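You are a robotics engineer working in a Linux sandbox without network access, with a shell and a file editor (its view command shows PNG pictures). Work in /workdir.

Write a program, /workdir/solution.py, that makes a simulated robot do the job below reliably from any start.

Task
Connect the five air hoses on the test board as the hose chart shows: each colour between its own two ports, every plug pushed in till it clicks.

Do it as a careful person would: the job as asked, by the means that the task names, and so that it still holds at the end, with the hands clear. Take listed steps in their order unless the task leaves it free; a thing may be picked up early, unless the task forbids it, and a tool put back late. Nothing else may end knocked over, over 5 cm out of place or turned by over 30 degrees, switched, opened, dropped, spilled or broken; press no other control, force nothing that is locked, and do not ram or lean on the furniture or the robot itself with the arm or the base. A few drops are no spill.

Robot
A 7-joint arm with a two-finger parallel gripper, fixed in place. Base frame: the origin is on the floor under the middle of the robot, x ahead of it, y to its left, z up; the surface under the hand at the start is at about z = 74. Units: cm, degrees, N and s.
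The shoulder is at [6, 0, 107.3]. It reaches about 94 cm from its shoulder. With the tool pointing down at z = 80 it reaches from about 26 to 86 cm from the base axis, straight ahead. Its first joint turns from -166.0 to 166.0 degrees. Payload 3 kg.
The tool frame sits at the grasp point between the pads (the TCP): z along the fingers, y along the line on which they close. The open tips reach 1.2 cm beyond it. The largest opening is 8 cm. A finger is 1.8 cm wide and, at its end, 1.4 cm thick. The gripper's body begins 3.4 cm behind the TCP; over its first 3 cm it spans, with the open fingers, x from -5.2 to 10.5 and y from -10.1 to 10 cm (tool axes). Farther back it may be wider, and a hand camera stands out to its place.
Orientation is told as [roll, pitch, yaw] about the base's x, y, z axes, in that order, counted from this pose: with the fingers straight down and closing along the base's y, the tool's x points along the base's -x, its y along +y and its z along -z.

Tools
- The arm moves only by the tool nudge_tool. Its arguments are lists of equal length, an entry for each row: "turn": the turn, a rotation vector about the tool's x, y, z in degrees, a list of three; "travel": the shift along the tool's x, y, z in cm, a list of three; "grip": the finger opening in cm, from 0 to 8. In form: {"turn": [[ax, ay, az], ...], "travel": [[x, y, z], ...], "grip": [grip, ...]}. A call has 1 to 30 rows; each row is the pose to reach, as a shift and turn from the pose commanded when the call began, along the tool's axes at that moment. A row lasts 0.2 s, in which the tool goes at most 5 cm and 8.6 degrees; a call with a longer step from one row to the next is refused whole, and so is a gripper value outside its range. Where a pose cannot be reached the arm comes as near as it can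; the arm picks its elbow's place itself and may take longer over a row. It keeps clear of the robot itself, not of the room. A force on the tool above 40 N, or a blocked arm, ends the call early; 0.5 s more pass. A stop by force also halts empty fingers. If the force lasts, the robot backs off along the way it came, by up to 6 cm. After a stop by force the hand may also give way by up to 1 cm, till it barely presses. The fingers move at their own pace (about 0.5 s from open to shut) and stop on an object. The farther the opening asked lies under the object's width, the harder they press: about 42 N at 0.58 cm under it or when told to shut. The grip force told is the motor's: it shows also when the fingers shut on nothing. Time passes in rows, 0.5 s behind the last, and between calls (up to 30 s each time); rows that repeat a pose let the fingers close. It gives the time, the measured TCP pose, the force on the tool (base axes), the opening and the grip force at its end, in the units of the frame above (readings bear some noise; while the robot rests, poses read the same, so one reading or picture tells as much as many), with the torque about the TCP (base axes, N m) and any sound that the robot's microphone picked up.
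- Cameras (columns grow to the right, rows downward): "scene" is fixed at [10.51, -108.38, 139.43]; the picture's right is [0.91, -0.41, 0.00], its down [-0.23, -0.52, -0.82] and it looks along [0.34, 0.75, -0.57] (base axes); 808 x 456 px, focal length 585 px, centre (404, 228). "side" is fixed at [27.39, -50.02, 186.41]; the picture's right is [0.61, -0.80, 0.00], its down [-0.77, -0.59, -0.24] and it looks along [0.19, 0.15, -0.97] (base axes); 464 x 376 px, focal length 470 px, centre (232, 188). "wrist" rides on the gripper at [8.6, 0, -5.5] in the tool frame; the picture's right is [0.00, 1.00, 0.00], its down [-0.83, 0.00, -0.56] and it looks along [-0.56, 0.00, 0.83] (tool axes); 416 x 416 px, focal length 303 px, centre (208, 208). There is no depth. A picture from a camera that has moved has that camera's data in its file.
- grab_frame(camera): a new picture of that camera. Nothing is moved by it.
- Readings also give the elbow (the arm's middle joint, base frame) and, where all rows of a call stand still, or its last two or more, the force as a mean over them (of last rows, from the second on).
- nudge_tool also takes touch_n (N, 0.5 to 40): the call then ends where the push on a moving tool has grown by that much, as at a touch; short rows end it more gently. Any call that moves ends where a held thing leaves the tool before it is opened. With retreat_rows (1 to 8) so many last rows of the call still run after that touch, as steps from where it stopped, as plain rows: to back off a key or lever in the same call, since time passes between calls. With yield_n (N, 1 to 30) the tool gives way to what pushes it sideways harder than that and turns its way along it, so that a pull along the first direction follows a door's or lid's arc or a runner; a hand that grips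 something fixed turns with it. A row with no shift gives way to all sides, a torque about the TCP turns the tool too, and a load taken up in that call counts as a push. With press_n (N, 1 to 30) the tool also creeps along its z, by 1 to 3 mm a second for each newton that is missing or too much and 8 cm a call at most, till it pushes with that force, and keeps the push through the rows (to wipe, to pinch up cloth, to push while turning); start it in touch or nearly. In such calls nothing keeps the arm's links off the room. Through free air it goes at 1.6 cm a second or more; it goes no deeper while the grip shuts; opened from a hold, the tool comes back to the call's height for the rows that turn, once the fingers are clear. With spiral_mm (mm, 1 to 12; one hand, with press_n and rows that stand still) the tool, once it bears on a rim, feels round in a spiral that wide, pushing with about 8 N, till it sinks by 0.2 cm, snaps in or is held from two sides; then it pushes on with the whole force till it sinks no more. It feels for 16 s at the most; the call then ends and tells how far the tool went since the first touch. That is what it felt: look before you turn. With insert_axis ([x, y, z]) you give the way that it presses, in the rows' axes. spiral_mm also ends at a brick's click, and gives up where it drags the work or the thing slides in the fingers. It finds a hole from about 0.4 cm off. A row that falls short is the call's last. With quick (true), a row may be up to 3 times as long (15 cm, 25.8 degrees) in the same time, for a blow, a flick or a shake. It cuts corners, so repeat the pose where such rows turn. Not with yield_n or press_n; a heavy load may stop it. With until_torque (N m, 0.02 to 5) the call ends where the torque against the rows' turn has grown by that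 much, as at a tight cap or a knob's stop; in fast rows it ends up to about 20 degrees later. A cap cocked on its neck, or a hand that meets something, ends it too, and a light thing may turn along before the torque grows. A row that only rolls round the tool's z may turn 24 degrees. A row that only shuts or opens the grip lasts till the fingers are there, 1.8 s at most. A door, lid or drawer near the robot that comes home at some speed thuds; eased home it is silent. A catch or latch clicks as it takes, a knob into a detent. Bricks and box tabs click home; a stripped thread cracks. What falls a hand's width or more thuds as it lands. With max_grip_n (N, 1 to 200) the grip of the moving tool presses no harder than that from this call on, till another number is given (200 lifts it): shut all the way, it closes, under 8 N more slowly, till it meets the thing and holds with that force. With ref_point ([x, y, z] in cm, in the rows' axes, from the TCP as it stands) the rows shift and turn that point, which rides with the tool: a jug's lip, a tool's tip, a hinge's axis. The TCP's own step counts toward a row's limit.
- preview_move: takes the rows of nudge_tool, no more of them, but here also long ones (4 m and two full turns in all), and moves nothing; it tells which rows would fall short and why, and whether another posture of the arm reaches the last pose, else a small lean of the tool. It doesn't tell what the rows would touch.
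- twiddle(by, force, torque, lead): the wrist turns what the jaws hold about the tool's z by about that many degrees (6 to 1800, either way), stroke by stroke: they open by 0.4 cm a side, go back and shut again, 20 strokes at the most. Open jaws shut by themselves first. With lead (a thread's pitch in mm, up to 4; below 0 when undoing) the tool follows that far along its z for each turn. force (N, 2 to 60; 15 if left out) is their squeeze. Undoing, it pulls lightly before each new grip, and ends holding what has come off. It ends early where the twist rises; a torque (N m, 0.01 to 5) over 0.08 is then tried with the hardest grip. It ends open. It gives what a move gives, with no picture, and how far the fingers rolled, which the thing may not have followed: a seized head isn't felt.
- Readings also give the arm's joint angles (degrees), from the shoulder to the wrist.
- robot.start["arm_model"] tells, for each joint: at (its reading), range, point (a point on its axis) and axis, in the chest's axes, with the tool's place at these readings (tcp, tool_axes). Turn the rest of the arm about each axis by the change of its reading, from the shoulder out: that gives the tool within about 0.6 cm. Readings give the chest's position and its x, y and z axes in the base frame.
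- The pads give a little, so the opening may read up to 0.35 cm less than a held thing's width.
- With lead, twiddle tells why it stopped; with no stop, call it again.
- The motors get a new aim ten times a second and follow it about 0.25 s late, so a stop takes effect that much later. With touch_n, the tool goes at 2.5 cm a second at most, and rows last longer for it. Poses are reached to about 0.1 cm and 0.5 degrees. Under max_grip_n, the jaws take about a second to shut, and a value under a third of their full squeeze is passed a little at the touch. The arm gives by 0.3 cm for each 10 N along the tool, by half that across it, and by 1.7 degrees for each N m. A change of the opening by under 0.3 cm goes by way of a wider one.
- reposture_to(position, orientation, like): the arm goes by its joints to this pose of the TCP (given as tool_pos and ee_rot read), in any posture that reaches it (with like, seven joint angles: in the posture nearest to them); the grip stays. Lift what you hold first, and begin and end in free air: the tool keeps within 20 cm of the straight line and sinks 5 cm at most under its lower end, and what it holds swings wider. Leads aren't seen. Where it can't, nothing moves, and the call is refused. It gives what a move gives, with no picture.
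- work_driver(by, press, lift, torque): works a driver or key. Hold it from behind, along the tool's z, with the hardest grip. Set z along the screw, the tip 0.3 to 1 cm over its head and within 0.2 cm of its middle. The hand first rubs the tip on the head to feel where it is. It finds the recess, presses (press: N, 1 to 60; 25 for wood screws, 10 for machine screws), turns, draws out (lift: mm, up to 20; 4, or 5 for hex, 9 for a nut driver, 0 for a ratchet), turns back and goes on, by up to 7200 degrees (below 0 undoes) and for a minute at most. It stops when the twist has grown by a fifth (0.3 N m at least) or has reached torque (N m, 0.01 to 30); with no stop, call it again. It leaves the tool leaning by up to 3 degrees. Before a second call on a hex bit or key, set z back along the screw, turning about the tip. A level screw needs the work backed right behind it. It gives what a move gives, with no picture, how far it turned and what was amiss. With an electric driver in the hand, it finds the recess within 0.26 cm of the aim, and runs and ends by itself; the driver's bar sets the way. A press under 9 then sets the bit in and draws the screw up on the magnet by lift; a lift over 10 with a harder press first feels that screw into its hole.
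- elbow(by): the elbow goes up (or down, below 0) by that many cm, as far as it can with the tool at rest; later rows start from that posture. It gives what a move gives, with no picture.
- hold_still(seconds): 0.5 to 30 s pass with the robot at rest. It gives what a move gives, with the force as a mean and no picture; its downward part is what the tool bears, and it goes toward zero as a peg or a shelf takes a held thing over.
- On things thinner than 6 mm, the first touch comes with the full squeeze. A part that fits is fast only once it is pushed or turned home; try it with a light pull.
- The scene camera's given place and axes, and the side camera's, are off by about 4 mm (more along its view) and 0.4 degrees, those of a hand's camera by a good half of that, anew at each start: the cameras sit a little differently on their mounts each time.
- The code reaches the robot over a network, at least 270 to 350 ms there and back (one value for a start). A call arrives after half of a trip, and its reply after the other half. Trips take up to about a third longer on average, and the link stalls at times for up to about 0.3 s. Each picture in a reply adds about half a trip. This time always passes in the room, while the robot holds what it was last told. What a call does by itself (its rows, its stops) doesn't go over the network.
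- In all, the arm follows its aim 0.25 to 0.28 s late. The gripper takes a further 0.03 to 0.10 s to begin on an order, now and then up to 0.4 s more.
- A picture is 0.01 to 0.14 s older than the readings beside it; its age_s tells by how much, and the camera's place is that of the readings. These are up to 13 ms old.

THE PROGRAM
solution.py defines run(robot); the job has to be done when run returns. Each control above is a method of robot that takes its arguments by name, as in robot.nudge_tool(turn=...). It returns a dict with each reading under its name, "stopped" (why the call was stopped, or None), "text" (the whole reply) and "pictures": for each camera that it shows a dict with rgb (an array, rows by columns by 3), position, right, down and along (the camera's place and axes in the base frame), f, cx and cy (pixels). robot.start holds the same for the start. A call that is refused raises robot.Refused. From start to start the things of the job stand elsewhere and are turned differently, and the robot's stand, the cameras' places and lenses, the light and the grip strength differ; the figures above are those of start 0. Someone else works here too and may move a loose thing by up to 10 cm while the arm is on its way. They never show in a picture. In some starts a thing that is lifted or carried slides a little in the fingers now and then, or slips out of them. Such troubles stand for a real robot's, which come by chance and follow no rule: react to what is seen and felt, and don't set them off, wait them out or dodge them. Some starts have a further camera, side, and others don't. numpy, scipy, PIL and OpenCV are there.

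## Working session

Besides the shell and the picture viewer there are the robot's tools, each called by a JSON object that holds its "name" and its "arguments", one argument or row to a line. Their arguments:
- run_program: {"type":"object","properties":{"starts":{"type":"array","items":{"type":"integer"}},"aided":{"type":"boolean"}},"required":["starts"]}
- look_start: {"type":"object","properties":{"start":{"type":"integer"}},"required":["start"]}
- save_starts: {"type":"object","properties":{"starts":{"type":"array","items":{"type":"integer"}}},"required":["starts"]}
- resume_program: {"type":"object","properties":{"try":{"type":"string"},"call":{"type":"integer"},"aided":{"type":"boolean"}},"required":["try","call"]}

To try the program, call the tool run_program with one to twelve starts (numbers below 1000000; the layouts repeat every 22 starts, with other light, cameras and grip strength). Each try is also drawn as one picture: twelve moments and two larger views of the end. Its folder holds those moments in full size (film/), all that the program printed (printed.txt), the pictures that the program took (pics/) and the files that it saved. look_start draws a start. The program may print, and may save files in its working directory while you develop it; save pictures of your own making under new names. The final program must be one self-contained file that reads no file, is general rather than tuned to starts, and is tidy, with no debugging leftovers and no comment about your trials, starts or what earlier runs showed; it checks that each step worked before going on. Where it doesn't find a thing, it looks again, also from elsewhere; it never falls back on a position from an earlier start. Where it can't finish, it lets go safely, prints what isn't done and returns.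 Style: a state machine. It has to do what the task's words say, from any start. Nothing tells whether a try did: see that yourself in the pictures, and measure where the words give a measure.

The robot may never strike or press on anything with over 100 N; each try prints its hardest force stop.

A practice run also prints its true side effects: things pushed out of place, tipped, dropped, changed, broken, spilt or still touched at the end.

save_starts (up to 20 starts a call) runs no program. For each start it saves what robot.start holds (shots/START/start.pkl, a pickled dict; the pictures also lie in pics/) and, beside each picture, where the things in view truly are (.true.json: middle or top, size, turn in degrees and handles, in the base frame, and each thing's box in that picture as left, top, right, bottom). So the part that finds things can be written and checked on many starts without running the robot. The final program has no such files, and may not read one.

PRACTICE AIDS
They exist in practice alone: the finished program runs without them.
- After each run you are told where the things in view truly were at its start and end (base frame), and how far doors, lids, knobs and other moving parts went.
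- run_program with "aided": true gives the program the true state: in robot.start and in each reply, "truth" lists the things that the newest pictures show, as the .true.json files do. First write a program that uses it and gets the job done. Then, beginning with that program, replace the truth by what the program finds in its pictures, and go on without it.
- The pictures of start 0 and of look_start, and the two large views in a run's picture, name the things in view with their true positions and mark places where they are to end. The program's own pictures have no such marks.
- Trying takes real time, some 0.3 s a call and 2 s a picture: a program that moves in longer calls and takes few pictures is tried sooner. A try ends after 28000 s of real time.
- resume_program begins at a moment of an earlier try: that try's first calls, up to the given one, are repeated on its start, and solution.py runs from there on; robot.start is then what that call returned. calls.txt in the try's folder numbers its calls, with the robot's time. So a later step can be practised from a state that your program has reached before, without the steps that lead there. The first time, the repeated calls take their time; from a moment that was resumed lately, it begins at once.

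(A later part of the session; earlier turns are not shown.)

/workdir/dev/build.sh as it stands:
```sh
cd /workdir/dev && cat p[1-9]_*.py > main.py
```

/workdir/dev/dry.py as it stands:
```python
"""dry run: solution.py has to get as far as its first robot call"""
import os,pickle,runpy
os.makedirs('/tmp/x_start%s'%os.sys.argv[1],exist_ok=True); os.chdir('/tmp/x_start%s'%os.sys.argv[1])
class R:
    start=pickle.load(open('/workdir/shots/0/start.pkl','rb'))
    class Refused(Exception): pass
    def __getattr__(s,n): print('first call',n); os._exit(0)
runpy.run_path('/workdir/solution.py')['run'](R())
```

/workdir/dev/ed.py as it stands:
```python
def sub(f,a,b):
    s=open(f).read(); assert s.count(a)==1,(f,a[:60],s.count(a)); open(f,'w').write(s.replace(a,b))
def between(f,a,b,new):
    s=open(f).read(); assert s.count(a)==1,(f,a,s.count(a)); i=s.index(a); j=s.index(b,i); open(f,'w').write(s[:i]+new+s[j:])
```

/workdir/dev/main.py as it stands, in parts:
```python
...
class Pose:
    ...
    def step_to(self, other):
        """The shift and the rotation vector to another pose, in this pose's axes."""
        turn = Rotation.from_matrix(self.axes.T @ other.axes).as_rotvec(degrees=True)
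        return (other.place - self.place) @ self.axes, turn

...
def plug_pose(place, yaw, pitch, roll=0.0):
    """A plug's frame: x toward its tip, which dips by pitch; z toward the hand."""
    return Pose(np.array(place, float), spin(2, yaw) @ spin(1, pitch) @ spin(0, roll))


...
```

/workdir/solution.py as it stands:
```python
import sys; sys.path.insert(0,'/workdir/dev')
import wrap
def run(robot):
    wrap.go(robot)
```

```bash
cd /workdir/dev; export OMP_NUM_THREADS=1; cp main.py old/main_040.py; python t58.py 40 2>&1 | tail -40; for d in ../runs/040_*; do echo -n "$(basename $d): "; grep -E "== inspect" $d/log.txt | sed 's/.*inspect [0-9.]* //' | sort | uniq -c | awk '$1>1{printf "%s %s x%d, ", $2,$3,$1}'; echo; done
```

```text
AIR 2  40/1105 from b  36 dy -19 d26 lead 0  aimed b  12 dy-38  got b  14 dy -39 d22
PUSH A 40/1102 from b -42 dy  14 d11 lead18  aimed b-109 dy  4  got b -93 dy -14 d24
PUSH A 40/1116 from b -75 dy  30 d19 lead 8  aimed b-109 dy  5  got b-110 dy  -1 d25
PUSH A 40/1138 from b -72 dy  35 d19 lead 8  aimed b-109 dy  5  got b-110 dy   0 d25
PUSH P 40/1102 from b  84 dy -18 d27 lead 0  aimed b  74 dy-23  got b  75 dy -30 d25
PUSH P 40/1113 from b  75 dy -28 d25 lead 0  aimed b  11 dy-42  got b  17 dy -41 d19
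040_start1100: AIR 1 x4, PUSHER IN x3, 
040_start1102: LIFT UP x2, PUSH A x5, PUSH B x3, PUSH P x3, 
040_start1105: AIR 1 x2, AIR 2 x2, PUSH A x2, 
040_start1107: LIFT P x3, 
040_start1108: AIR 1 x2, LIFT P x2, PUSHER OUT x2, 
040_start1110: AIR 1 x2, AIR 2 x2, PUSH A x2, PUSHER OUT x2, 
040_start1111: 
040_start1113: PUSH P x2, 
040_start1116: AIR 1 x2, PUSH A x2, PUSHER OUT x2, 
040_start1122: 
040_start1129: LIFT P x2, 
040_start1138: AIR 1 x2, PUSH A x2, PUSHER OUT x2, 
```

```bash
cd /workdir/dev; awk '/== find_plug .* PUSH A/{p=1} p' ../runs/040_start1102/log.txt | grep -vE "swing|loose|== (take|carry|next_step)" | cut -c1-200 | head -90
```

```text
[364] == find_plug 1104.9 PUSH A
[379]   plan [] None []
 [ 57. -20.   3. 134. -25.  92. -52.]] 1128.8
[401]   plan [] None []
[401] == find_hose 1164.5 PUSH A
[413]   arch [(18.700000000000003, [13.1, -15.7, 8.1], -28, 38), (16.700000000000003, [14.6, -16.1, 6.8], -1, 39), (14.700000000000003, [16.0, -15.9, 5.5], 16, 41), (12.700000000000003, [17.5, -15.3, 
[413] == inspect 1183.3 PUSH A
[418]   close [ 13.13 -15.73   8.1 ] -27.6 38.4 0.0 18.700000000000003 True
[418]   grasp 12.233333333333334 0.0 0 62.0 [0.  0.  0.2] [ 0. -1.  0.] 3.2
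[420]   down 0.05 [-0.1 -0.1  0.2]
[421]   width 0.39 25.7
[423] == withdraw 1219.2 PUSH A
[427]   out
[427] == find_plug 1234.8 PUSH A
[433]   plan ['red plug at [  3.4 -32.6   1. ]'] ('red plug at [  3.4 -32.6   1. ]', np.float64(-5.9), np.float64(0.0)) ['red plug at [ -4.4 -34.    0.9]']
[433] == inspect 1242.6 PUSH A
[438]   close [  3.41 -32.57   1.07] -108.5 19.5 0.96 0.0 True
[438]   grasp 20.0 0.0 0 45.0 [-0.45  0.    0.96] [ 0. -1.  0.] 3.2
[438]   in the way yellow
[438] == withdraw 1254.4 PUSH A
[442]   out
[442] == find_plug 1271.2 PUSH B
[448]   plan ['yellow plug at [  0.5 -43.1   0.6]'] ('yellow plug at [  0.5 -43.1   0.6]', np.float64(-11.8), np.float64(0.0)) ['yellow plug at [  9.5 -41.5   0.9]']
[448] == inspect 1279.1 PUSH B
[453]   close [  0.53 -43.14   0.65] -90.8 0.0 0.97 0.0 True
[453]   grasp 0.0 0.0 0 45.0 [-0.45  0.    0.96] [ 0. -1.  0.] 3.2
[455]   down 0.09 [0.1 0.4 0.2]
[456]   width 1.43 25.9
[458] == withdraw 1322.0 PUSH B
[462]   out
[462] == find_plug 1337.3 PUSH A
[468]   plan ['red plug at [  3.4 -32.6   1.1]'] ('red plug at [  3.4 -32.6   1.1]', np.float64(8.6), np.float64(20.0)) []
[468] == inspect 1346.0 PUSH A
[473]   close [  3.23 -32.63   1.2 ] -103.4 20.2 0.94 0.0 True
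[473]   grasp 20.0 0.0 0 46.0 [-0.45  0.    0.75] [ 0. -1.  0.] 3.2
[473]   in the way yellow
[473] == withdraw 1362.1 PUSH A
[477]   out
[477] == find_plug 1375.1 PUSH B
[483]   plan ['yellow plug at [  8.6 -40.1   0.6]'] ('yellow plug at [  8.6 -40.1   0.6]', np.float64(-10.0), np.float64(0.0)) ['yellow plug at [ 22.8 -26.    0.6]']
[483] == inspect 1382.7 PUSH B
[488]   close [  8.56 -40.23   0.65] -58.3 0.0 0.97 0.0 True
[488]   grasp 0.0 0.0 0 45.0 [-0.45  0.    0.96] [ 0. -1.  0.] 3.2
[490]   down 0.13 [ 0.3 -0.6  0.3]
[491]   width 1.38 25.6
[494] == withdraw 1437.7 PUSH B
[498]   out
[498] == find_plug 1456.4 PUSH A
[504]   plan ['red plug at [  3.2 -32.6   1.2]'] ('red plug at [  3.2 -32.6   1.2]', np.float64(-12.2), np.float64(0.0)) []
[504] == inspect 1465.9 PUSH A
[509]   close [  3.28 -32.69   1.02] -103.4 10.7 0.93 0.0 True
[509]   grasp 0.0 0.0 0 46.0 [-0.45  0.    0.75] [ 0. -1.  0.] 3.2
[511]   down 0.17 [-0.4 -0.2 -0.8]
[512]   width 1.31 25.8
[513]   held -0.5 -0.5 1.31
[514] == push 1508.7 PUSH A
[515]   held -0.52 None 1.3
[516] SETBACK the plug sits badly in the fingers
[516] == put_aside 1508.7 PUSH A
  [519 nudge_tool t=1538.5] ["stopped in row 8: the force on the tool changed by as much as was asked; the commanded pose now lies on the row's line, as far along as the tool got"]
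[519] == withdraw 1538.5 PUSH A
[523]   out
[523] == find_plug 1557.1 PUSH A
[529]   plan ['red plug at [  3.7 -31.1   1. ]'] ('red plug at [  3.7 -31.1   1. ]', np.float64(-3.2), np.float64(0.0)) []
[529] == inspect 1564.7 PUSH A
[534]   close [  3.78 -31.08   1.06] -116.0 19.8 0.96 0.0 True
[534]   grasp 0.0 0.0 0 46.0 [-0.45  0.    0.75] [ 0. -1.  0.] 3.2
[536]   down 0.08 [-0.4 -0.5 -0.4]
[537]   width 1.36 26.4
[538]   held -0.1 -0.52 1.36
[540] == push 1608.9 PUSH A
[541]   held -0.12 None 1.36
  [543 nudge_tool t=1616.2] ['heard: snap', 'stopped in row 3: it sank and bears again, or is held from two sides; the commanded pose is now the measured one']
[543]   pushed [-0.01 -0.05  1.33] aside -0.02 tip 0.00 tail -0.33 True [-0.1  1.6  5.5] 1616.2
[543] == let_go 1616.2 PUSH A
[547]   stands [ 0.   -0.05  1.21] 0.95
  [548 nudge_tool t=1633.9] ['heard: thud']
[549]   out
[549] == find_plug 1633.9 PUSH B
[555]   plan [] None []
[570]   plan ['yellow plug at [17.3  5.4  1.7]'] ('yellow plug at [17.3  5.4  1.7]', np.float64(0.3), np.float64(0.0)) []
[570] == inspect 1664.0 PUSH B
[575]   close [17.32  5.23  1.56] 69.0 32.7 0.96 0.0 True
[575]   grasp 0.0 0.0 0 46.0 [-0.45  0.    0.75] [ 0. -1.  0.] 3.2
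[577]   down 0.05 [-0.1 -0.1 -0.2]
[578]   width 1.25 26.4
[579]   held -0.12 -0.27 1.25
[580] == push 1701.2 PUSH B
[581]   held -0.12 -0.23 1.25
  [583 nudge_tool t=1707.8] ['heard: snap', 'stopped in row 3: it sank and bears again, or is held from two sides; the commanded pose is now the measured one']
```

```bash
cd /workdir/dev; awk '/== find_plug .* PUSH A/{p=1} /== find_plug .* PUSH B/{p=0} p' ../runs/040_start1105/log.txt | grep -vE "swing|loose|== (take|carry|next_step)" | cut -c1-220 | head -60
```

```text
[317] == find_plug 1005.1 PUSH A
[323]   plan ['red plug at [ 11.1 -32.    1.4]'] ('red plug at [ 11.1 -32.    1.4]', np.float64(-7.7), np.float64(0.0)) []
[323] == inspect 1015.7 PUSH A
[328]   close [ 11.24 -32.02   1.38] -39.8 29.0 0.96 0.0 True
[328]   grasp 0.0 0.0 0 46.0 [-0.45  0.    0.75] [ 0. -1.  0.] 3.2
[330]   down 0.14 [-0.  -1.2  0.6]
[331]   width 1.21 33.4
[332]   held 0.02 0.01 1.21
[333] == push 1058.4 PUSH A
[334]   held 0.72 -0.04 1.23
  [336 nudge_tool t=1072.0] ['stopped in row 3: it sank and bears again, or is held from two sides; the commanded pose is now the measured one']
[336]   pushed [-0.17 -0.4   1.16] aside -0.17 tip -0.12 tail -0.08 False [0.4 0.3 7.4] 1072.0
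[338]   held 0.62 0.01 1.23
  [340 nudge_tool t=1085.5] ['stopped in row 3: it sank and bears again, or is held from two sides; the commanded pose is now the measured one']
[340]   pushed [-0.36 -0.07  1.14] aside -0.36 tip -0.57 tail -0.03 False [0.6 0.2 7.2] 1085.5
[342]   held 0.5 -0.18 1.23
  [344 nudge_tool t=1095.3] ['stopped in row 3: it sank and bears again, or is held from two sides; the commanded pose is now the measured one']
[344]   pushed [-0.48  0.29  1.19] aside -0.48 tip -1.02 tail -0.09 False [-0.6  0.5  6.3] 1095.3
[346]   held 0.46 -0.25 1.23
  [348 nudge_tool t=1106.9] ['stopped in row 3: it sank and bears again, or is held from two sides; the commanded pose is now the measured one']
[348]   pushed [ 0.48 -0.07  1.48] aside 0.48 tip -1.47 tail -0.14 False [ 1.2 -1.1  7.1] 1106.9
[349]   again [ 0.8  -0.09  1.25] False [-1.4  0.9 17.4] 1109.3
[351] SETBACK the plug did not go in
[351] == put_aside 1111.4 PUSH A
  [354 nudge_tool t=1138.5] ["stopped in row 5: the force on the tool changed by as much as was asked; the commanded pose now lies on the row's line, as far along as the tool got"]
[354] == withdraw 1138.5 PUSH A
[358]   out
[358] == find_plug 1156.0 PUSH A
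[364]   plan ['red plug at [  9.6 -32.4   1.9]'] ('red plug at [  9.6 -32.4   1.9]', np.float64(-10.2), np.float64(0.0)) []
[364] == inspect 1164.9 PUSH A
[369]   close [  9.76 -32.45   1.82] -49.5 44.3 0.95 0.0 True
[369]   grasp 0.0 0.0 0 46.0 [-0.45  0.    0.75] [ 0. -1.  0.] 3.2
[371]   down 0.23 [-0.3  0.2 -0.5]
[372]   width 1.4 33.1
[373]   held 0.12 -0.04 1.4
[374] == push 1208.5 PUSH A
[375]   held 0.14 -0.04 1.35
  [377 nudge_tool t=1215.8] ['heard: snap', 'stopped in row 3: it sank and bears again, or is held from two sides; the commanded pose is now the measured one']
[377]   pushed [ 0.1  -0.09  1.26] aside 0.10 tip 0.00 tail -0.08 True [ 0.  -1.4  6. ] 1215.8
[377] == let_go 1215.8 PUSH A
[381]   stands [ 0.   -0.02  1.18] 0.95
[383]   out
```

```bash
cd /workdir/dev; cat p2_arm.py p3_board.py; head -5 ../runs/038_start124/calls.txt | cut -c1-300; ls ../runs/038_start124
```

```text
# ---------------------------------------------------------------- the robot

FINGERS_DOWN = np.diag([-1.0, 1.0, -1.0])


class Setback(Exception):
    """A step did not work out; the state machine decides how to go on."""


@dataclass
class View:
    """A picture with the pose of its camera (x right, y down, z along the view)."""
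    rgb: np.ndarray
    camera: Pose
    focal: float
    middle: np.ndarray

    @classmethod
    def of(cls, picture):
        axes = np.column_stack([picture["right"], picture["down"], picture["along"]])
        camera = Pose(np.array(picture["position"], float), Rotation.from_matrix(axes).as_matrix())
        return cls(np.asarray(picture["rgb"]), camera, picture["f"],
                   np.array([picture["cx"], picture["cy"]]) - 0.5)

    def project(self, points):
        seen = self.camera.inverse().apply(points)
        return seen[..., :2] / np.maximum(seen[..., 2:], 1e-3) * self.focal + self.middle

    def sample(self, image, points, outside=0):
        """What an image of this view holds at a two-dimensional array of points."""
        pixels = np.clip(self.project(points), -9, 9999).astype(np.float32)
        return cv2.remap(image, pixels[..., 0], pixels[..., 1], cv2.INTER_LINEAR,
                         borderValue=[outside] * 3)

    def ray(self, pixel):
        return self.camera.axes @ np.append((pixel - self.middle) / self.focal, 1.0)

    def on_level(self, pixel, height):
        ray = self.ray(pixel)
        return self.camera.place + ray * (height - self.camera.place[2]) / ray[2]


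class Arm:
    """Moves the tool through poses of the board's frame and keeps the last readings."""

    def __init__(self, robot):
        self.robot = robot
        self.reply = robot.start
        self.kinematics = Kinematics(robot.start)
        self.board = Pose(np.zeros(3), np.eye(3))  # in the base frame
        self.mount = Pose(np.zeros(3), np.eye(3))  # the hand camera, seen from its given pose
        self.opening = float(np.clip(self.reply["gripper_width"], 0, 8))
        self.aim = self.pose
        self.pops = 0

    def set_board(self, board):
        self.aim = board.inverse() @ self.board @ self.aim
        self.board = board

    @property
    def pose(self):
        axes = Rotation.from_euler("xyz", self.reply["ee_rot"], degrees=True).as_matrix()
        return self.board.inverse() @ Pose(np.array(self.reply["tool_pos"]), axes @ FINGERS_DOWN)

    @property
    def joints(self):
        return np.array(self.reply["joint angles"])

    @property
    def width(self):
        return self.reply["gripper_width"]

    @property
    def force(self):
        return np.array(self.reply.get("mean force", self.reply["ft_force"])) @ self.board.axes

    def heard(self, sound):
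        return any(row.startswith("heard") and sound in row
                   for row in self.reply["text"].splitlines())

    def look(self, camera="wrist"):
        view = View.of(self.robot.grab_frame(camera=camera)["pictures"][camera])
        pose = self.board.inverse() @ view.camera
        return replace(view, camera=pose @ self.mount if camera == "wrist" else pose)

    def rows(self, poses, opening=None, **options):
        """One call of nudge_tool; tells whether it ran to its end."""
        if opening is not None:
            self.opening = opening
        steps = [self.aim.step_to(pose) for pose in poses]
        self.reply = self.robot.nudge_tool(
            turn=[turn.tolist() for _, turn in steps], travel=[shift.tolist() for shift, _ in steps],
            grip=[self.opening] * len(poses), **options)
        self.pops += self.heard("pop")
        off, askew = self.pose.distance_to(poses[-1])
        done = not self.reply["stopped"] and off < 1.8 and askew < 4.0
        deflected = done and "press_n" not in options and np.linalg.norm(self.force) > 2.5
        self.aim = poses[-1] if deflected else self.pose
        return done

    def follow(self, path, speed=4.2, opening=None, rest=0, **options):
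        """Goes along closely spaced poses at speed (cm a row), easing in and out."""
        path = line(self.aim, path[0]) + path[1:]
        rate = min(7.5, 2.5 * speed)
        legs = [max(far / speed, turn / rate, 1e-6) for far, turn in
                (a.distance_to(b) for a, b in zip(path, path[1:]))]
        marks = np.concatenate([[0], np.cumsum(legs)])
        paces = np.ones(int(marks[-1]) + 2)
        paces[[0, -1]] = 0.5
        poses = []
        for at in np.interp(np.cumsum(paces) / paces.sum() * marks[-1], marks, range(len(path))):
            k = min(int(at), len(path) - 2)
            shift, turn = path[k].step_to(path[k + 1])
            poses.append(path[k].stepped(shift * (at - k), turn * (at - k)))
        poses += [path[-1]] * rest
        return all(self.rows(poses[first:first + 30], opening, **options)
                   for first in range(0, len(poses) - 1, 29))

    def go(self, path, speed=4.2, **options):
        """As follow, for a way that has to be free."""
        if not self.follow(path if isinstance(path, list) else [path], speed, **options):
            raise Setback("the arm stopped short: %s" % (self.reply["stopped"] or "out of reach"))

    def set_opening(self, opening):
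        self.rows([self.aim] * 3, opening)

    def wait(self, seconds):
        self.reply = self.robot.hold_still(seconds=seconds)

    def reposture(self, joints, splits=2):
        """Swings to a posture, in parts if need be; tells whether it got there."""
        (place,), (axes,), _, _ = self.kinematics.chain(joints[None])
        angles = Rotation.from_matrix(axes @ FINGERS_DOWN).as_euler("xyz", degrees=True)
        try:
            self.reply = self.robot.reposture_to(
                position=place.tolist(), orientation=angles.tolist(), like=joints.tolist())
        except self.robot.Refused:
            return splits > 0 and all(self.reposture(part, splits - 1)
                                      for part in ((self.joints + joints) / 2, joints))
        self.pops += self.heard("pop")
        self.aim = self.pose
        if self.reply["stopped"]:
            raise Setback("the arm stopped short: %s" % self.reply["stopped"])
        return True


# -------------------------------------------------------- finding the board


def level_grid(xs, ys, height):
    """Points of a level plane; rows go with y and columns with x."""
    x, y = np.meshgrid(xs, ys)
    return np.stack([x, y, np.full(x.shape, float(height))], -1)


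def ramp(value, zero, one):
    return np.clip((value - zero) / (one - zero), 0.0, 1.0)


def sight_board(view):
    """The board's rough pose in the view's frame, and a score: a white plate, gold at one end."""
    reach = np.arange(-95.0, 96.0)
    image = cv2.GaussianBlur(view.rgb, (0, 0), 1.2)
    low, high = (view.sample(image, level_grid(reach, reach, TABLE_Z + rise)).astype(np.float32)
                 for rise in (0.6, 3.2))
    grey = low.mean(2)
    table = ramp((low[..., 2] - low[..., 0]) / (grey + 10), 0.05, 0.2) * (grey > 30) * (grey < 190)
    plate = (ramp(grey, 120, 170) * (1 - table) - table).astype(np.float32)
    gold = (ramp((high[..., 0] - high[..., 2]) / (high.mean(2) + 10), 0.4, 0.7)
            * (high[..., 1] > 0.55 * high[..., 0])).astype(np.float32)
    around = level_grid(np.arange(-32, 33), np.arange(-32, 33), 0)
    best, board = -np.inf, None
    for yaw in range(0, 360, 3):
        x, y, _ = np.moveaxis(around @ spin(2, yaw), -1, 0)
        edge = np.maximum(abs(x) - PLATE[0], abs(y) - PLATE[1])
        inside, outside, manifold = (
            (part / part.sum()).astype(np.float32) for part in
            ((edge < 0) & (edge > -2.5), (edge > 0) & (edge < 2.5),
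             (abs(x + 0.5) < 7) & (abs(y - 18.5) < 1.6)))
        score = cv2.filter2D(plate, -1, (inside - outside) / 2) + cv2.filter2D(gold, -1, manifold)
        row, column = np.unravel_index(score.argmax(), score.shape)
        if score[row, column] > best:
            best = score[row, column]
            board = Pose(np.array([reach[column], reach[row], TABLE_Z]), spin(2, yaw))
    return board, best


def port_likeness(view, top, reach, cell):
    """How much each spot around top looks like a port: a dark disc in a pale ring."""
    rim = int(0.6 / cell)
    offsets = np.arange(-int(reach / cell) - rim, int(reach / cell) + rim + 1) * cell
    grey = cv2.cvtColor(view.rgb, cv2.COLOR_RGB2GRAY).astype(np.float32)
    patch = view.sample(grey, level_grid(offsets, offsets, 0) + top, outside=128)
    radius = np.hypot(*np.mgrid[-rim:rim + 1, -rim:rim + 1]) * cell
    disc, ring = ramp(radius, 0.38, 0.28), ramp(abs(radius - 0.52), 0.12, 0.06)
    disc, ring = (np.float32(part / part.sum()) for part in (disc, ring))
    contrast = cv2.filter2D(patch, -1, ring - disc)
    spread = np.sqrt(np.maximum(
        cv2.filter2D(patch ** 2, -1, ring) - cv2.filter2D(patch, -1, ring) ** 2, 0))
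    return ramp(contrast - spread, 0, 255)[rim:-rim, rim:-rim], offsets[rim:-rim]


def place_board(views):
    """The board's pose in the views' frame, to a few mm, from its pattern of ports."""
    cell, maps = 0.1, []
    for top in PORTS.values():
        found = [port_likeness(view, top, 8.0, cell)[0] for view in views]
        maps.append(sum(cv2.dilate(np.minimum(one, 0.3), np.ones((5, 5))) for one in found))
    best, board, half, middle = -1.0, None, 50, len(maps[0]) // 2
    for yaw in np.arange(-8, 8.1, 0.5):
        score = 0
        for top, likeness in zip(PORTS.values(), maps):
            x, y = middle + np.round((spin(2, yaw) @ top - top)[:2] / cell).astype(int)
            score = score + likeness[y - half:y + half + 1, x - half:x + half + 1]
        score = cv2.GaussianBlur(score, (0, 0), 1.5)
        if score.max() > best:
            best = score.max()
            y, x = (np.array(np.unravel_index(score.argmax(), score.shape)) - half) * cell
            board = Pose(np.array([x, y, 0.0]), spin(2, yaw))
    return board


def calibrate(views):
    """Fits the board's pose and the hand camera's seat on its mount to the ports seen.

    Returns both as corrections, with the number of sightings that agree with them.
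    """
    rough = place_board(views)

    def unpack(values):
        board = rough @ Pose(values[:3], spin(2, values[3]))
        return board, Pose(np.zeros(3), np.eye(3)).stepped(values[4:7], values[7:])

    def corrected(values):
        board, mount = unpack(values)
        return [replace(view, camera=board.inverse() @ view.camera @ mount) for view in views]

    def misses(values):
        now = corrected(values)
        pixels = [now[k].project(top) - pixel for k, top, pixel in sightings]
        return np.concatenate(pixels + [values[2:3] * 10, values[4:7], values[7:]])

    values, sightings = np.zeros(10), []
    for reach in (0.7, 0.4, 0.25):
        sightings = []
        for k, view in enumerate(corrected(values)):
            for top in PORTS.values():
                likeness, offsets = port_likeness(view, top, reach, 0.02)
                y, x = np.unravel_index(likeness.argmax(), likeness.shape)
                if likeness[y, x] > 0.12 and 0 < min(x, y) and max(x, y) < len(offsets) - 1:
                    sightings.append((k, top, view.project(top + [offsets[x], offsets[y], 0])))
        if len(sightings) < 8:
            return (*unpack(values), 0)
        values = least_squares(misses, values, loss="cauchy", f_scale=0.5).x
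    errors = np.linalg.norm(misses(values)[:2 * len(sightings)].reshape(-1, 2), axis=1)
    return (*unpack(values), int((errors < 0.8).sum()))


def plate_white(views):
    """The colour in which the camera shows the white plate."""
    spots = level_grid([-1.8, -1.2, 8.0, 9.0], np.arange(-20, 15, 1.0), PLATE[2])
    colours = np.vstack([view.sample(view.rgb, spots).reshape(-1, 3) for view in views])
    colours = colours[(colours.min(1) > 110) & (colours.max(1) < 252)]
    colours = colours[colours[:, 2] < 1.25 * colours[:, 0]]
    return np.median(colours, 0) if len(colours) else np.full(3, 200.0)


1 0.2 s grab_frame
2 1.9 s nudge_tool
3 5.1 s nudge_tool
4 6.1 s nudge_tool
5 6.3 s grab_frame
calls.txt
film
film.png
pics
printed.txt
solution.py
```

```bash
cd /workdir/dev; sed -n 140,330p p4_plugs.py; cat p5_room.py
```

```text
        points, expected = stencil(plug, sighting)
        misses.append(weight * (sighting.at(sighting.maps[plug.colour], points) - expected))
    return np.concatenate(misses)


def rate_plug(plug, sightings):
    """1 where the pictures show just this plug, about 0 where they show none."""
    weights = stencil_weights(plug, sightings)
    if not weights:
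        return 0.0
    blank = sum(((weight * stencil(plug, sighting)[1]) ** 2).sum() for sighting, weight in weights)
    return float(1 - (stencil_misses(plug, weights) ** 2).sum() / blank)


def fit_plug(plug, sightings, doubts):
    """Moves a plug to where it suits the pictures; doubts(plug) adds what speaks against a pose."""
    weights = stencil_weights(plug, sightings)
    if not weights:
        return replace(plug, match=0.0)

    def moved(values):
        change = values - 1
        return replace(plug, place=plug.place + change[:3], yaw=plug.yaw + 30 * change[3],
                       pitch=plug.pitch + 30 * change[4], swell=plug.swell + 5 * change[5])

    def misses(values):
        guess = moved(values)
        return np.concatenate([stencil_misses(guess, weights), doubts(guess), [guess.swell]])

    best = moved(least_squares(misses, np.ones(6), diff_step=0.01, max_nfev=15, xtol=2e-3).x)
    return replace(best, yaw=wrap(best.yaw), match=rate_plug(best, sightings))


def resting_height(plug):
    """The height of the middle of a plug that touches the table or the plate."""
    sin, cos = abs(np.sin(np.radians(plug.pitch))), np.cos(np.radians(plug.pitch))
    on_plate = abs(plug.place[0]) < PLATE[0] and abs(plug.place[1]) < PLATE[1]
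    return on_plate * PLATE[2] + max(LYING_HEIGHT * cos + BODY_HALF * sin,
                                     0.3 * cos + TIP * sin)


def resting_doubts(plug):
    gap = plug.place[2] - resting_height(plug)
    return np.array([1.5 * np.arctan(gap / 0.3) + 5 * min(gap, 0),
                     np.arctan(plug.pitch / 10) + min(plug.pitch, 0) / 5])


def settled(plug):
    """A measured plug, laid flat if it nearly lies flat."""
    flat = resting_height(replace(plug, pitch=0))
    if plug.place[2] < flat + 0.15 and plug.pitch < 7:
        return replace(plug, pitch=0.0, place=at_height(plug.place, flat))
    return replace(plug, place=at_height(plug.place, max(plug.place[2], resting_height(plug))))


def standing_plug(step, sightings):
    """The upright plug over a step's port that best suits the sightings."""
    top = PORTS[step.port]

    def doubts(plug):
        return np.append(30 * (plug.place - top)[:2], plug.pitch - 90)

    return fit_plug(Plug(step.colour, top + UP * SEATED_HEIGHT, 0, 90), sightings, doubts)


def plug_in_fingers(view, shade):
    """How much farther ahead a held plug sits than assumed, and how much nearer its tail is.

    The view is told in the plug's assumed frame.  What it does not show is given as None.
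    """
    marks, eye = np.arange(-3.8, 2.8, 0.02), view.camera.place
    profile = view.sample(shade, level_grid(marks, np.arange(-0.12, 0.13, 0.04), 0)).mean(0)
    coloured = ndimage.binary_closing(profile > 0.5, iterations=8)
    ends = marks[1:][coloured[:-1] & ~coloured[1:]]
    shares = {along: coloured[abs(marks - along) < BODY_HALF].mean()
              for along in ends - BODY_HALF if abs(along) < 1.0}
    along = max(shares, key=shares.get, default=None)
    if along is None or shares[along] < 0.6:
        return None, None
    hose = ends[abs(along - FERRULE - ends) < 0.4]
    if not len(hose) or hose[-1] > eye[0] - 1.2:
        return along, None
    return along, eye[2] * (1 - (along - FERRULE - eye[0]) / (hose[-1] - eye[0])) - 0.37


def blobs(sighting, colour):
    """The middles of patches of a colour that are as wide as a plug's body."""
    view = sighting.view
    pixels_per_cm = view.focal / (view.camera.place[2] - LYING_HEIGHT)
    mask, bridged = (cv2.morphologyEx(np.uint8(sighting.maps[colour] > 0.4), cv2.MORPH_CLOSE,
                                      np.ones((size, size))) for size in (2, int(pixels_per_cm) + 4))
    mask |= bridged & np.uint8(sighting.others[colour])
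    depth = cv2.distanceTransform(mask, cv2.DIST_L2, cv2.DIST_MASK_PRECISE)
    room = cv2.distanceTransform(np.pad(sighting.open, 1).astype(np.uint8), cv2.DIST_L2, 3)
    labels, count = ndimage.label(depth > 0.3 + 0.36 * pixels_per_cm)
    for label in range(1, count + 1):
        pixels = np.argwhere(labels == label)[:, ::-1].astype(float)
        column, row = pixels.mean(0).astype(int)
        if 0.3 < len(pixels) / pixels_per_cm ** 2 < 5 and room[row, column] > pixels_per_cm:
            yield pixels.mean(0)


def plug_along_ray(sighting, pixel, colour, sightings):
    """The loose plug that best explains a patch of colour in one of the sightings."""
    def on_ray(height, yaw, pitch):
        return Plug(colour, sighting.view.on_level(pixel, height), yaw, pitch)

    fits = []
    for _ in range(2):
        yaw = max(range(0, 360, 12), key=lambda yaw: rate_plug(on_ray(0.8, yaw, 0), [sighting]))
        for turn in (0, 180):
            guesses = [on_ray(height, yaw + turn, pitch) for height, pitch in (
                (0.65, 0), (1.1, 20), (1.7, 30), (2.4, 50), (3.2, 10), (4.5, 0), (6.0, 10))]
            guess = max(guesses, key=lambda plug: rate_plug(plug, sightings) - plug.place[2] / 50)
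            fits.append(fit_plug(guess, sightings, resting_doubts))
        best = max(fits, key=lambda plug: plug.match)
        if not 0.3 < best.match < 0.9:
            break
        pixel = sighting.view.project(best.place)
    return best


def find_plugs(sightings, colour, wanted=lambda place: True):
    """The loose plugs of a colour that the sightings show, best match first."""
    fits = []
    for sighting in sightings:
        eye = sighting.view.camera.place
        for pixel in blobs(sighting, colour):
            ray = unit(sighting.view.ray(pixel))
            known = any(np.linalg.norm(np.cross(plug.place - eye, ray)) < 0.7 and plug.match > 0.88
                        for plug in fits)
            if ray[2] < -0.4 and not known and wanted(sighting.view.on_level(pixel, LYING_HEIGHT)):
                fits.append(plug_along_ray(sighting, pixel, colour, sightings))
    found = []
    for plug in sorted(fits, key=lambda plug: -plug.match):
        if plug.match > 0.6 and wanted(plug.place) and all(
                np.linalg.norm(plug.place - other.place) > 1.1 for other in found):
            found.append(plug)
    return found


def nearest_plug(rough, sightings, least_match):
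    """The plug that close sightings show nearest to where one was seen from afar, or None."""
    plugs = find_plugs(sightings, rough.colour,
                       lambda place: np.linalg.norm((place - rough.place)[:2]) < 8)
    plug = min((plug for plug in plugs if plug.match > least_match),
               key=lambda plug: np.linalg.norm(plug.place - rough.place), default=None)
    if plug and len(sightings) == 1:  # a single picture makes a plug seem to stand more steeply
        plug = replace(plug, place=plug.place - 0.2 * UP, pitch=max(plug.pitch - 5, 0))
    return plug and settled(plug)


def follow_hose(step, sightings):
    """The pieces, well seen in the air, of the hose that rises from a step's partner port."""
    shades = [cv2.GaussianBlur(sighting.maps[step.colour], (0, 0), 1.0) * sighting.open
              + 0.4 * (1 - sighting.open) for sighting in sightings]

    def shown(points):
        return np.array([sighting.view.sample(shade, points, 0.4)
                         for sighting, shade in zip(sightings, shades)])

    bends = [angle * heading(yaw) for angle in (6, 13, 24) for yaw in range(0, 360, 45)] + [0 * UP]
    turns = Rotation.from_rotvec(bends, degrees=True).as_matrix()
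    paths = (PORTS[step.partner] + UP * (SEATED_HEIGHT + FERRULE))[None, None]
    frames, costs = np.eye(3)[None], np.zeros(1)
    for _ in range(int(HOSE_LENGTH)):  # the best few hundred curves, grown by 1 cm at a time
        frames = frames[:, None] @ turns
        ends = paths[:, -1:] + frames[..., 2]
        costs = (costs[:, None] + np.square(bends).sum(1) / 2500 - shown(ends).mean(0)).ravel()
        order, ends = np.argsort(costs), ends.reshape(-1, 3)
        best = order[np.sort(np.unique(np.rint(5 * ends[order]), axis=0, return_index=True)[1])[:600]]
        paths = np.concatenate([paths[best // len(turns)], ends[best, None]], 1)
        frames, costs = frames.reshape(-1, 3, 3)[best], costs[best]
    path, pieces = paths[0], []
    sure = np.sort(shown(path[None])[:, 0], 0)[-2] > 0.5
    for k in range(14, len(path) - 1, 2):
        axis = unit(path[k + 1] - path[k - 1])
        if sure[k - 1:k + 2].all() and sure[3:k].mean() > 0.7 and path[k, 2] > 1.5:
            pieces.append(Plug(step.colour, path[k], bearing(axis), -np.degrees(np.arcsin(axis[2])),
                               lead=HOSE_LENGTH + FERRULE - k, exact=True))
    return pieces


# ------------------------------------------------- what the hand must not hit

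ARM_RADIUS = 6.2


def box_points(xs, ys, zs, spacing=1.0):
    """Points all over the faces of a box."""
    marks = [np.linspace(low, high, int(np.ceil((high - low) / spacing)) + 1)
             for low, high in (xs, ys, zs)]
    points = box_corners(*marks)
    return points[((points == points.min(0)) | (points == points.max(0))).any(1)]


def hand_points():
    """Points on the hand and the wrist, without the fingers, in the tool's frame."""
    camera = Pose(np.array([9.5, 0.0, -6.8]), CAMERA_IN_TOOL.axes)
    barrel = [radius * heading(angle) + UP * z for angle in range(0, 360, 20)
              for radius, z in ((4.5, -10.5), (4.5, -13), (5, -16), (5.5, -20), (5.5, -26))]
    return np.vstack([
        box_points((-2.1, 2.1), (-10.1, 10.1), (-9.0, -3.4), 1.1),
        box_points((-3.2, 3.2), (-5.0, 5.0), (-10.0, -5.5), 1.3),
        box_points((-5.2, -2.1), (-2.5, 2.5), (-9.0, -4.6), 1.3),
        box_points((3.2, 8.5), (-0.6, 0.6), (-10.5, -7.5), 1.2),
        camera.apply(box_points(*[(-1.2, 1.2)] * 3, 0.8)),
        box_points((-2.5, 2.5), (-8.8, 8.8), (-13.5, -11.0), 2.5), barrel])


def finger_points(opening):
    """Points on the fingers, in the tool's frame."""
    points = box_points((-0.9, 0.9), (0.0, 1.4), (-3.4, 1.2), 0.6)
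    points[:, 1] = opening / 2 + points[:, 1] * (1 + ramp(points[:, 2], -0.9, -3.4))
    return np.vstack([points, points * [1, -1, 1]])


class Room:
    """Maps of the table top: how high things stand, and where hoses lie."""

    CELL = 0.25
    XS, YS = np.arange(-32, 64, CELL), np.arange(-68, 68, CELL)
    GROUND = level_grid(XS, YS, 0.2)
    HAND = hand_points()

    def __init__(self):
        x, y = self.GROUND[..., 0], self.GROUND[..., 1]
        self.board = PLATE[2] * self.within(-PLATE[0], PLATE[0], -PLATE[1], PLATE[1], 0.15)
        for *sides, height in BLOCKS:
            self.board = np.maximum(self.board, height * self.within(*sides, 0.5))
        for top in PORTS.values():
            self.board = np.maximum(self.board, top[2] * self.around(top, PORT_RADIUS + 0.1))
        for top in BUTTONS:
            self.board = np.maximum(self.board, (top[2] + 0.3) * self.around(top, 1.2))
        self.beyond = (x > 22) | (abs(y) > 58)
        self.bare = np.zeros(x.shape, bool)  # where the table has been seen
        self.covered = np.zeros(x.shape, bool)  # where only something else has
        self.tall = np.zeros(x.shape, bool)
        self.ceiling = np.full(x.shape, CHART_HEIGHT)  # of the tall things
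        self.supply = np.zeros(x.shape, bool)  # the black supply hose
        self.hoses = {colour: np.zeros(x.shape, bool) for colour in HOSE_COLOURS}
        self.set_standing([])

    def within(self, x0, x1, y0, y1, border=0.0):
        return np.outer((self.YS >= y0 - border) & (self.YS <= y1 + border),
                        (self.XS >= x0 - border) & (self.XS <= x1 + border))

    def around(self, place, radius):
        return np.hypot(self.XS - place[0], self.YS[:, None] - place[1]) <= radius

    def widened(self, cells, border):
        return cv2.distanceTransform(np.uint8(~cells), cv2.DIST_L2, 5) * self.CELL <= border

    def at(self, grid, points):
        cells = np.rint((np.asarray(points)[..., :2] - [self.XS[0], self.YS[0]]) / self.CELL)
        cells = np.clip(cells.astype(int), 0, [len(self.XS) - 1, len(self.YS) - 1])
        return grid[cells[..., 1], cells[..., 0]]

    def set_standing(self, ports):
        """Takes in which ports hold a plug, and works out the heights that go with that."""
        self.standing = list(ports)
        self.hanging = {step.colour for step in STEPS  # the hoses with just one end plugged in
                        if step.port in ports and step.partner not in ports}
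        self.heights = np.maximum(self.board, self.ceiling * self.widened(self.tall, 1.0))
        self.heights = np.maximum(self.heights, 0.9 * self.widened(self.supply, 0.3))
        hoses, loops = np.zeros((2,) + self.board.shape)
        for step in STEPS:
            if step.port in ports:
                top, other = PORTS[step.port], PORTS[step.partner]
                ferrule = top[2] + SEATED_HEIGHT + FERRULE + 0.3
                self.heights = np.maximum(self.heights, ferrule * self.around(top, 1.3))
                hoses = np.maximum(hoses, STUB_HEIGHT * self.around(top, 2.0))
                loops = np.maximum(loops, LOOP_HEIGHT * self.around(top, 12.0))
                if step.partner in ports:
                    arch = self.around(0.7 * top + 0.3 * other, 3.5)
                    hoses = np.maximum(hoses, (STUB_HEIGHT + 2) * arch)
        self.arm_floor = self.ball_floor(np.maximum(self.heights, hoses), ARM_RADIUS)
        self.travel_heights = np.maximum(self.ball_floor(self.heights, 4.0), loops + 3)

    def ball_floor(self, heights, radius):
        """How low the middle of a ball can sink at each place."""
        cells = round(1 / self.CELL)
        coarse = ndimage.maximum_filter(heights, cells)[cells // 2::cells, cells // 2::cells]
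        squares = (np.mgrid[-8:9, -8:9] ** 2).sum(0)
        ball = np.sqrt(np.maximum(radius ** 2 - squares, 0))
        return np.kron(ndimage.grey_dilation(coarse, footprint=ball > 0, structure=ball),
                       np.ones((cells, cells)))

    def bulky(self, cells):
        """The cells that belong to patches wider than hoses."""
        return self.widened(~self.widened(~cells, 1.6), 2.4) & cells

    def take_in(self, sightings):
        """Marks the chart and other tall things: there, no sighting shows the table."""
        bare, covered = np.zeros_like(self.bare), np.zeros_like(self.bare)
        for sighting in sightings:
            seen = sighting.view.sample(sighting.open, self.GROUND) > 0.9
            table = sighting.view.sample(sighting.maps["table"], self.GROUND) > 0.5
            bare |= seen & table
            covered |= self.bulky(seen & ~table)
        self.bare = bare | (self.bare & ~covered)
        self.covered = (self.covered | covered) & ~self.bare
        black = [sighting.view.sample(sighting.maps["black"] * sighting.open, self.GROUND) > 0.5
                 for sighting in sightings]
        supply = np.any(black + [self.supply], 0) & ~self.bare & self.within(-6, 22, 22, 56)
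        labels, _ = ndimage.label(self.widened(supply, 0.3))
        self.supply = supply & (np.bincount(labels.ravel())[labels] * self.CELL ** 2 > 8)
        self.tall = (self.bulky(~self.bare) & self.beyond
                     | self.bulky(self.covered) & ~self.within(-32, 22, -48, 48)
                     & self.within(-12, 64, -68, 68))
        labels, count = ndimage.label(self.bulky(self.covered & self.within(22, 64, -48, 48)))
        if count:
            self.mark_chart(labels == np.bincount(labels[labels > 0]).argmax())
        self.set_standing(self.standing)

    def mark_chart(self, cells):
        """Marks the chart, whose face leans back from the long edge that is nearest the board."""
        hull = cv2.convexHull(np.argwhere(cells)[:, ::-1].astype(np.int32))
        chart = cv2.fillConvexPoly(np.zeros(cells.shape, np.uint8), hull, 1) > 0
        self.tall |= chart
        edge = self.GROUND[cells & self.widened(~cells, 0.3)]

        def edge_length(yaw):
            depths = edge @ heading(yaw)
            return (depths < depths.min() + 0.8).sum() * self.CELL

        yaw = max(range(-35, 36), key=edge_length)
        depth = self.GROUND @ heading(yaw) - (edge @ heading(yaw)).min()
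        sloped = self.widened(chart, 2.0) & (edge_length(yaw) > 25)
        self.ceiling = np.where(sloped, np.clip(CHART_SLOPE * (depth + 1), 0, CHART_HEIGHT),
                                CHART_HEIGHT)

    def blank_out(self, sighting):
        """Hides the seated plugs in a sighting, and the tall things: the chart shows hoses too."""
        view, (height, width) = sighting.view, sighting.open.shape
        pixels = level_grid(np.arange(width) - view.middle[0], np.arange(height) - view.middle[1],
                            view.focal)
        rays = pixels / view.focal @ view.camera.axes.T
        ground = view.camera.place + rays * view.camera.place[2] / np.maximum(-rays[..., 2:], 0.05)
        sighting.open *= self.at(self.widened(~self.tall, 1.0), ground)
        for port in self.standing:
            plug = PORTS[port] + box_corners((-0.7, 0.7), (-0.7, 0.7), (0.0, 2.6))
            if (view.camera.inverse().apply(plug)[:, 2] > 1).all():
                sighting.hide(view.project(plug), 2)

    def note_hoses(self, sightings):
        """Marks where hoses lie, as far as the sightings show the table top."""
        for colour in HOSE_COLOURS:
            shown, seen = np.zeros((2,) + self.bare.shape)
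            for sighting in sightings:
                visible = sighting.view.sample(sighting.open, self.GROUND) > 0.9
                shown += visible & (sighting.view.sample(sighting.maps[colour], self.GROUND) > 0.3)
                seen += visible
            self.hoses[colour] = np.where(seen > 0, shown > 0.55 * seen, self.hoses[colour])

    def hose_near(self, guess):
        """The piece of hose that lies about as guessed, or None."""
        points = self.GROUND[self.hoses[guess.colour] & self.around(guess.place, 1.9)]
        if len(points) < 10:
            return None
        middle = points.mean(0)
        _, spread, axes = np.linalg.svd((points - middle) / np.sqrt(len(points)), False)
        along = axes[0] * np.sign(axes[0] @ guess.axis)
        if spread[0] < 0.6 or spread[1] > 0.3 or along @ guess.axis < 0.75:
            return None
        place = middle + along * ((guess.place - middle) @ along)
        return replace(guess, place=at_height(place, HOSE_RADIUS), yaw=bearing(along), pitch=0.0)

    def trace(self, plug):
        """The pieces of hose that lie on the table behind a plug."""
        pieces, last = [], plug
        for lead in np.arange(4.0, HOSE_LENGTH + 1, 1.5):
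            gap = lead - last.lead
            guess = replace(last, place=last.place - gap * heading(last.yaw), pitch=0.0, lead=lead)
            piece = self.hose_near(guess) if gap < 7.5 else None
            if piece:
                pieces.append(piece)
                last = piece
        return pieces

    def clearance(self, path, opening, heights=None):
        """The least height of the hand and of its fingers over anything, along a path."""
        heights = self.heights if heights is None else heights
        gaps = []
        for points, spare in ((self.HAND, 0.4), (finger_points(opening), 0.0)):
            points = np.array([pose.apply(points) for pose in path])
            gaps.append((points[..., 2] - self.at(heights, points)).min() - spare)
        return min(gaps)

    def arches(self, loose):
        """The cells over which hoses hang from their ports down to their loose plugs."""
        cells = np.zeros(self.bare.shape, np.uint8)
        for step, plug in product(STEPS, loose):
            if (plug.colour == step.colour and step.port in self.standing
                    and step.partner not in self.standing):
                ends = np.array([PORTS[step.port], plug.place - 6 * heading(plug.yaw), plug.place])
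                corners = np.rint((ends - self.GROUND[0, 0])[:, :2] / self.CELL).astype(np.int32)
                cv2.polylines(cells, [corners], False, 1, round(3.0 / self.CELL))
        return cells

    def clutter(self, plug, others):
        """Heights of the loose plugs, and of the hoses, around a plug or a piece of hose."""
        offset = self.GROUND - plug.place
        own = ((abs(offset @ heading(plug.yaw + 90)) < 1.15)
               & (abs(offset @ heading(plug.yaw)) < 4.5))
        hoses = 2 * HOSE_RADIUS * self.supply
        for colour, cells in self.hoses.items():
            hangs = colour != plug.colour and colour in self.hanging
            hoses = np.maximum(hoses, (3.0 if hangs else 2 * HOSE_RADIUS)
                               * (cells & ~own if colour == plug.colour else cells))
        if plug.lying_hose:
            hoses = np.maximum(hoses, 3.0 * self.arches(others))
        plugs = np.zeros(own.shape, bool)
        for other in others:
            if other.colour != plug.colour or np.linalg.norm(other.place - plug.place) > 1.1:
                for along in (-0.7, 0.0, 0.7):
                    plugs |= self.around(other.place + along * other.axis, 0.85)
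        return 1.3 * plugs, hoses

    def arm_clearance(self, bulges):
        """The least height of the arm over anything, from the balls that cover it."""
        return (bulges[..., 2] - self.at(self.arm_floor, bulges)).min(-1)
```

```bash
cd /workdir/dev; export OMP_NUM_THREADS=1; cat > /tmp/e.py <<'EOF'
from ed import *
f='p2_arm.py'
sub(f,'''        steps = [self.aim.step_to(pose) for pose in poses]
        self.reply = self.robot.nudge_tool(
            turn=[turn.tolist() for _, turn in steps], travel=[shift.tolist() for shift, _ in steps],
            grip=[self.opening] * len(poses), **options)
''','''        shifts, turns = np.swapaxes([self.aim.step_to(pose) for pose in poses], 0, 1).tolist()
        try:
            self.reply = self.robot.nudge_tool(
                turn=turns, travel=shifts, grip=[self.opening] * len(poses), **options)
        except self.robot.Refused:
            return False
''')
EOF
PYTHONPATH=. python /tmp/e.py; sh build.sh; cat strip.py; python strip.py; cp final.py ../solution.py; wc ../solution.py; grep -nE "log\(|truth|open\(|import " ../solution.py; awk 'length>101' ../solution.py | wc -l; python - <<'EOF'
import numpy as np
from main import *
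a=plug_pose([1,2,3],10,20); P=[plug_pose([1,2,4],12,20),plug_pose([2,2,4],12,25),plug_pose([2,2,5],12,25)]
s,t=np.swapaxes([a.step_to(p) for p in P],0,1).tolist(); print(s,t,type(s[0][0])); print(a.step_to(P[1]))
EOF
```

```text
"""final.py = main.py without the log calls"""
import re,ast
s=open('main.py').read()
s=s.replace('def log(*words, **more):\n    pass\n\n\n','')
s=re.sub(r'(?m)^ +log\(.*\n','',s)
s=s.rstrip()+'\n'
assert 'log(' not in s
open('final.py','w').write(s)
t=ast.parse(s)
words=re.findall(r'\w+',s)
from collections import Counter
c=Counter(words)
for n in ast.walk(t):
    if isinstance(n,(ast.FunctionDef,ast.ClassDef)) and c[n.name]<2: print('unused',n.name)
    if isinstance(n,ast.FunctionDef):
        st={x.id for x in ast.walk(n) if isinstance(x,ast.Name) and isinstance(x.ctx,ast.Store)}|{a.arg for a in n.args.args}
        ld={x.id for x in ast.walk(n) if isinstance(x,ast.Name) and isinstance(x.ctx,ast.Load)}
        u=st-ld-{'_','self'}
        if u: print('unused in',n.name,u)
for n in t.body:
    if isinstance(n,ast.Assign):
        for x in ast.walk(n.targets[0]):
            if isinstance(x,ast.Name) and c[x.id]<2: print('unused',x.id)
    if isinstance(n,(ast.Import,ast.ImportFrom)):
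        for a in n.names:
            if c[a.asname or a.name]<2: print('unused import',a.name)
for x in set(re.findall(r'self\.(\w+)',s)):
    if c[x]<2: print('unused attr',x)
for i,l in enumerate(s.split('\n')):
    if len(l)>102: print('long',i+1,len(l))
print(len(s.split('\n')),'lines')
unused __matmul__
unused __str__
2194 lines
  2193  12528 107483 ../solution.py
7:from collections import Counter
8:from dataclasses import dataclass, replace
9:from itertools import cycle, islice, product
11:import cv2
12:import numpy as np
13:from scipy import ndimage
14:from scipy.optimize import least_squares
15:from scipy.spatial.transform import Rotation
4
[[-0.3420201433256687, 0.0, 0.9396926207859084], [0.5833964350726546, -0.17364817766693033, 1.2765167096193735], [0.24137629174698594, -0.17364817766693033, 2.216209330405282]] [[-0.684040286651338, 0.0, 1.8793852415718175], [-0.765609757359937, 4.999492165084822, 1.8483454597035334], [-0.765609757359937, 4.999492165084822, 1.8483454597035334]] <class 'float'>
(array([ 0.58339644, -0.17364818,  1.27651671]), array([-0.76560976,  4.99949217,  1.84834546]))
```

```bash
cd /workdir/dev; export OMP_NUM_THREADS=1; timeout 200 python -u dry.py 0
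```

```text
first call grab_frame
```

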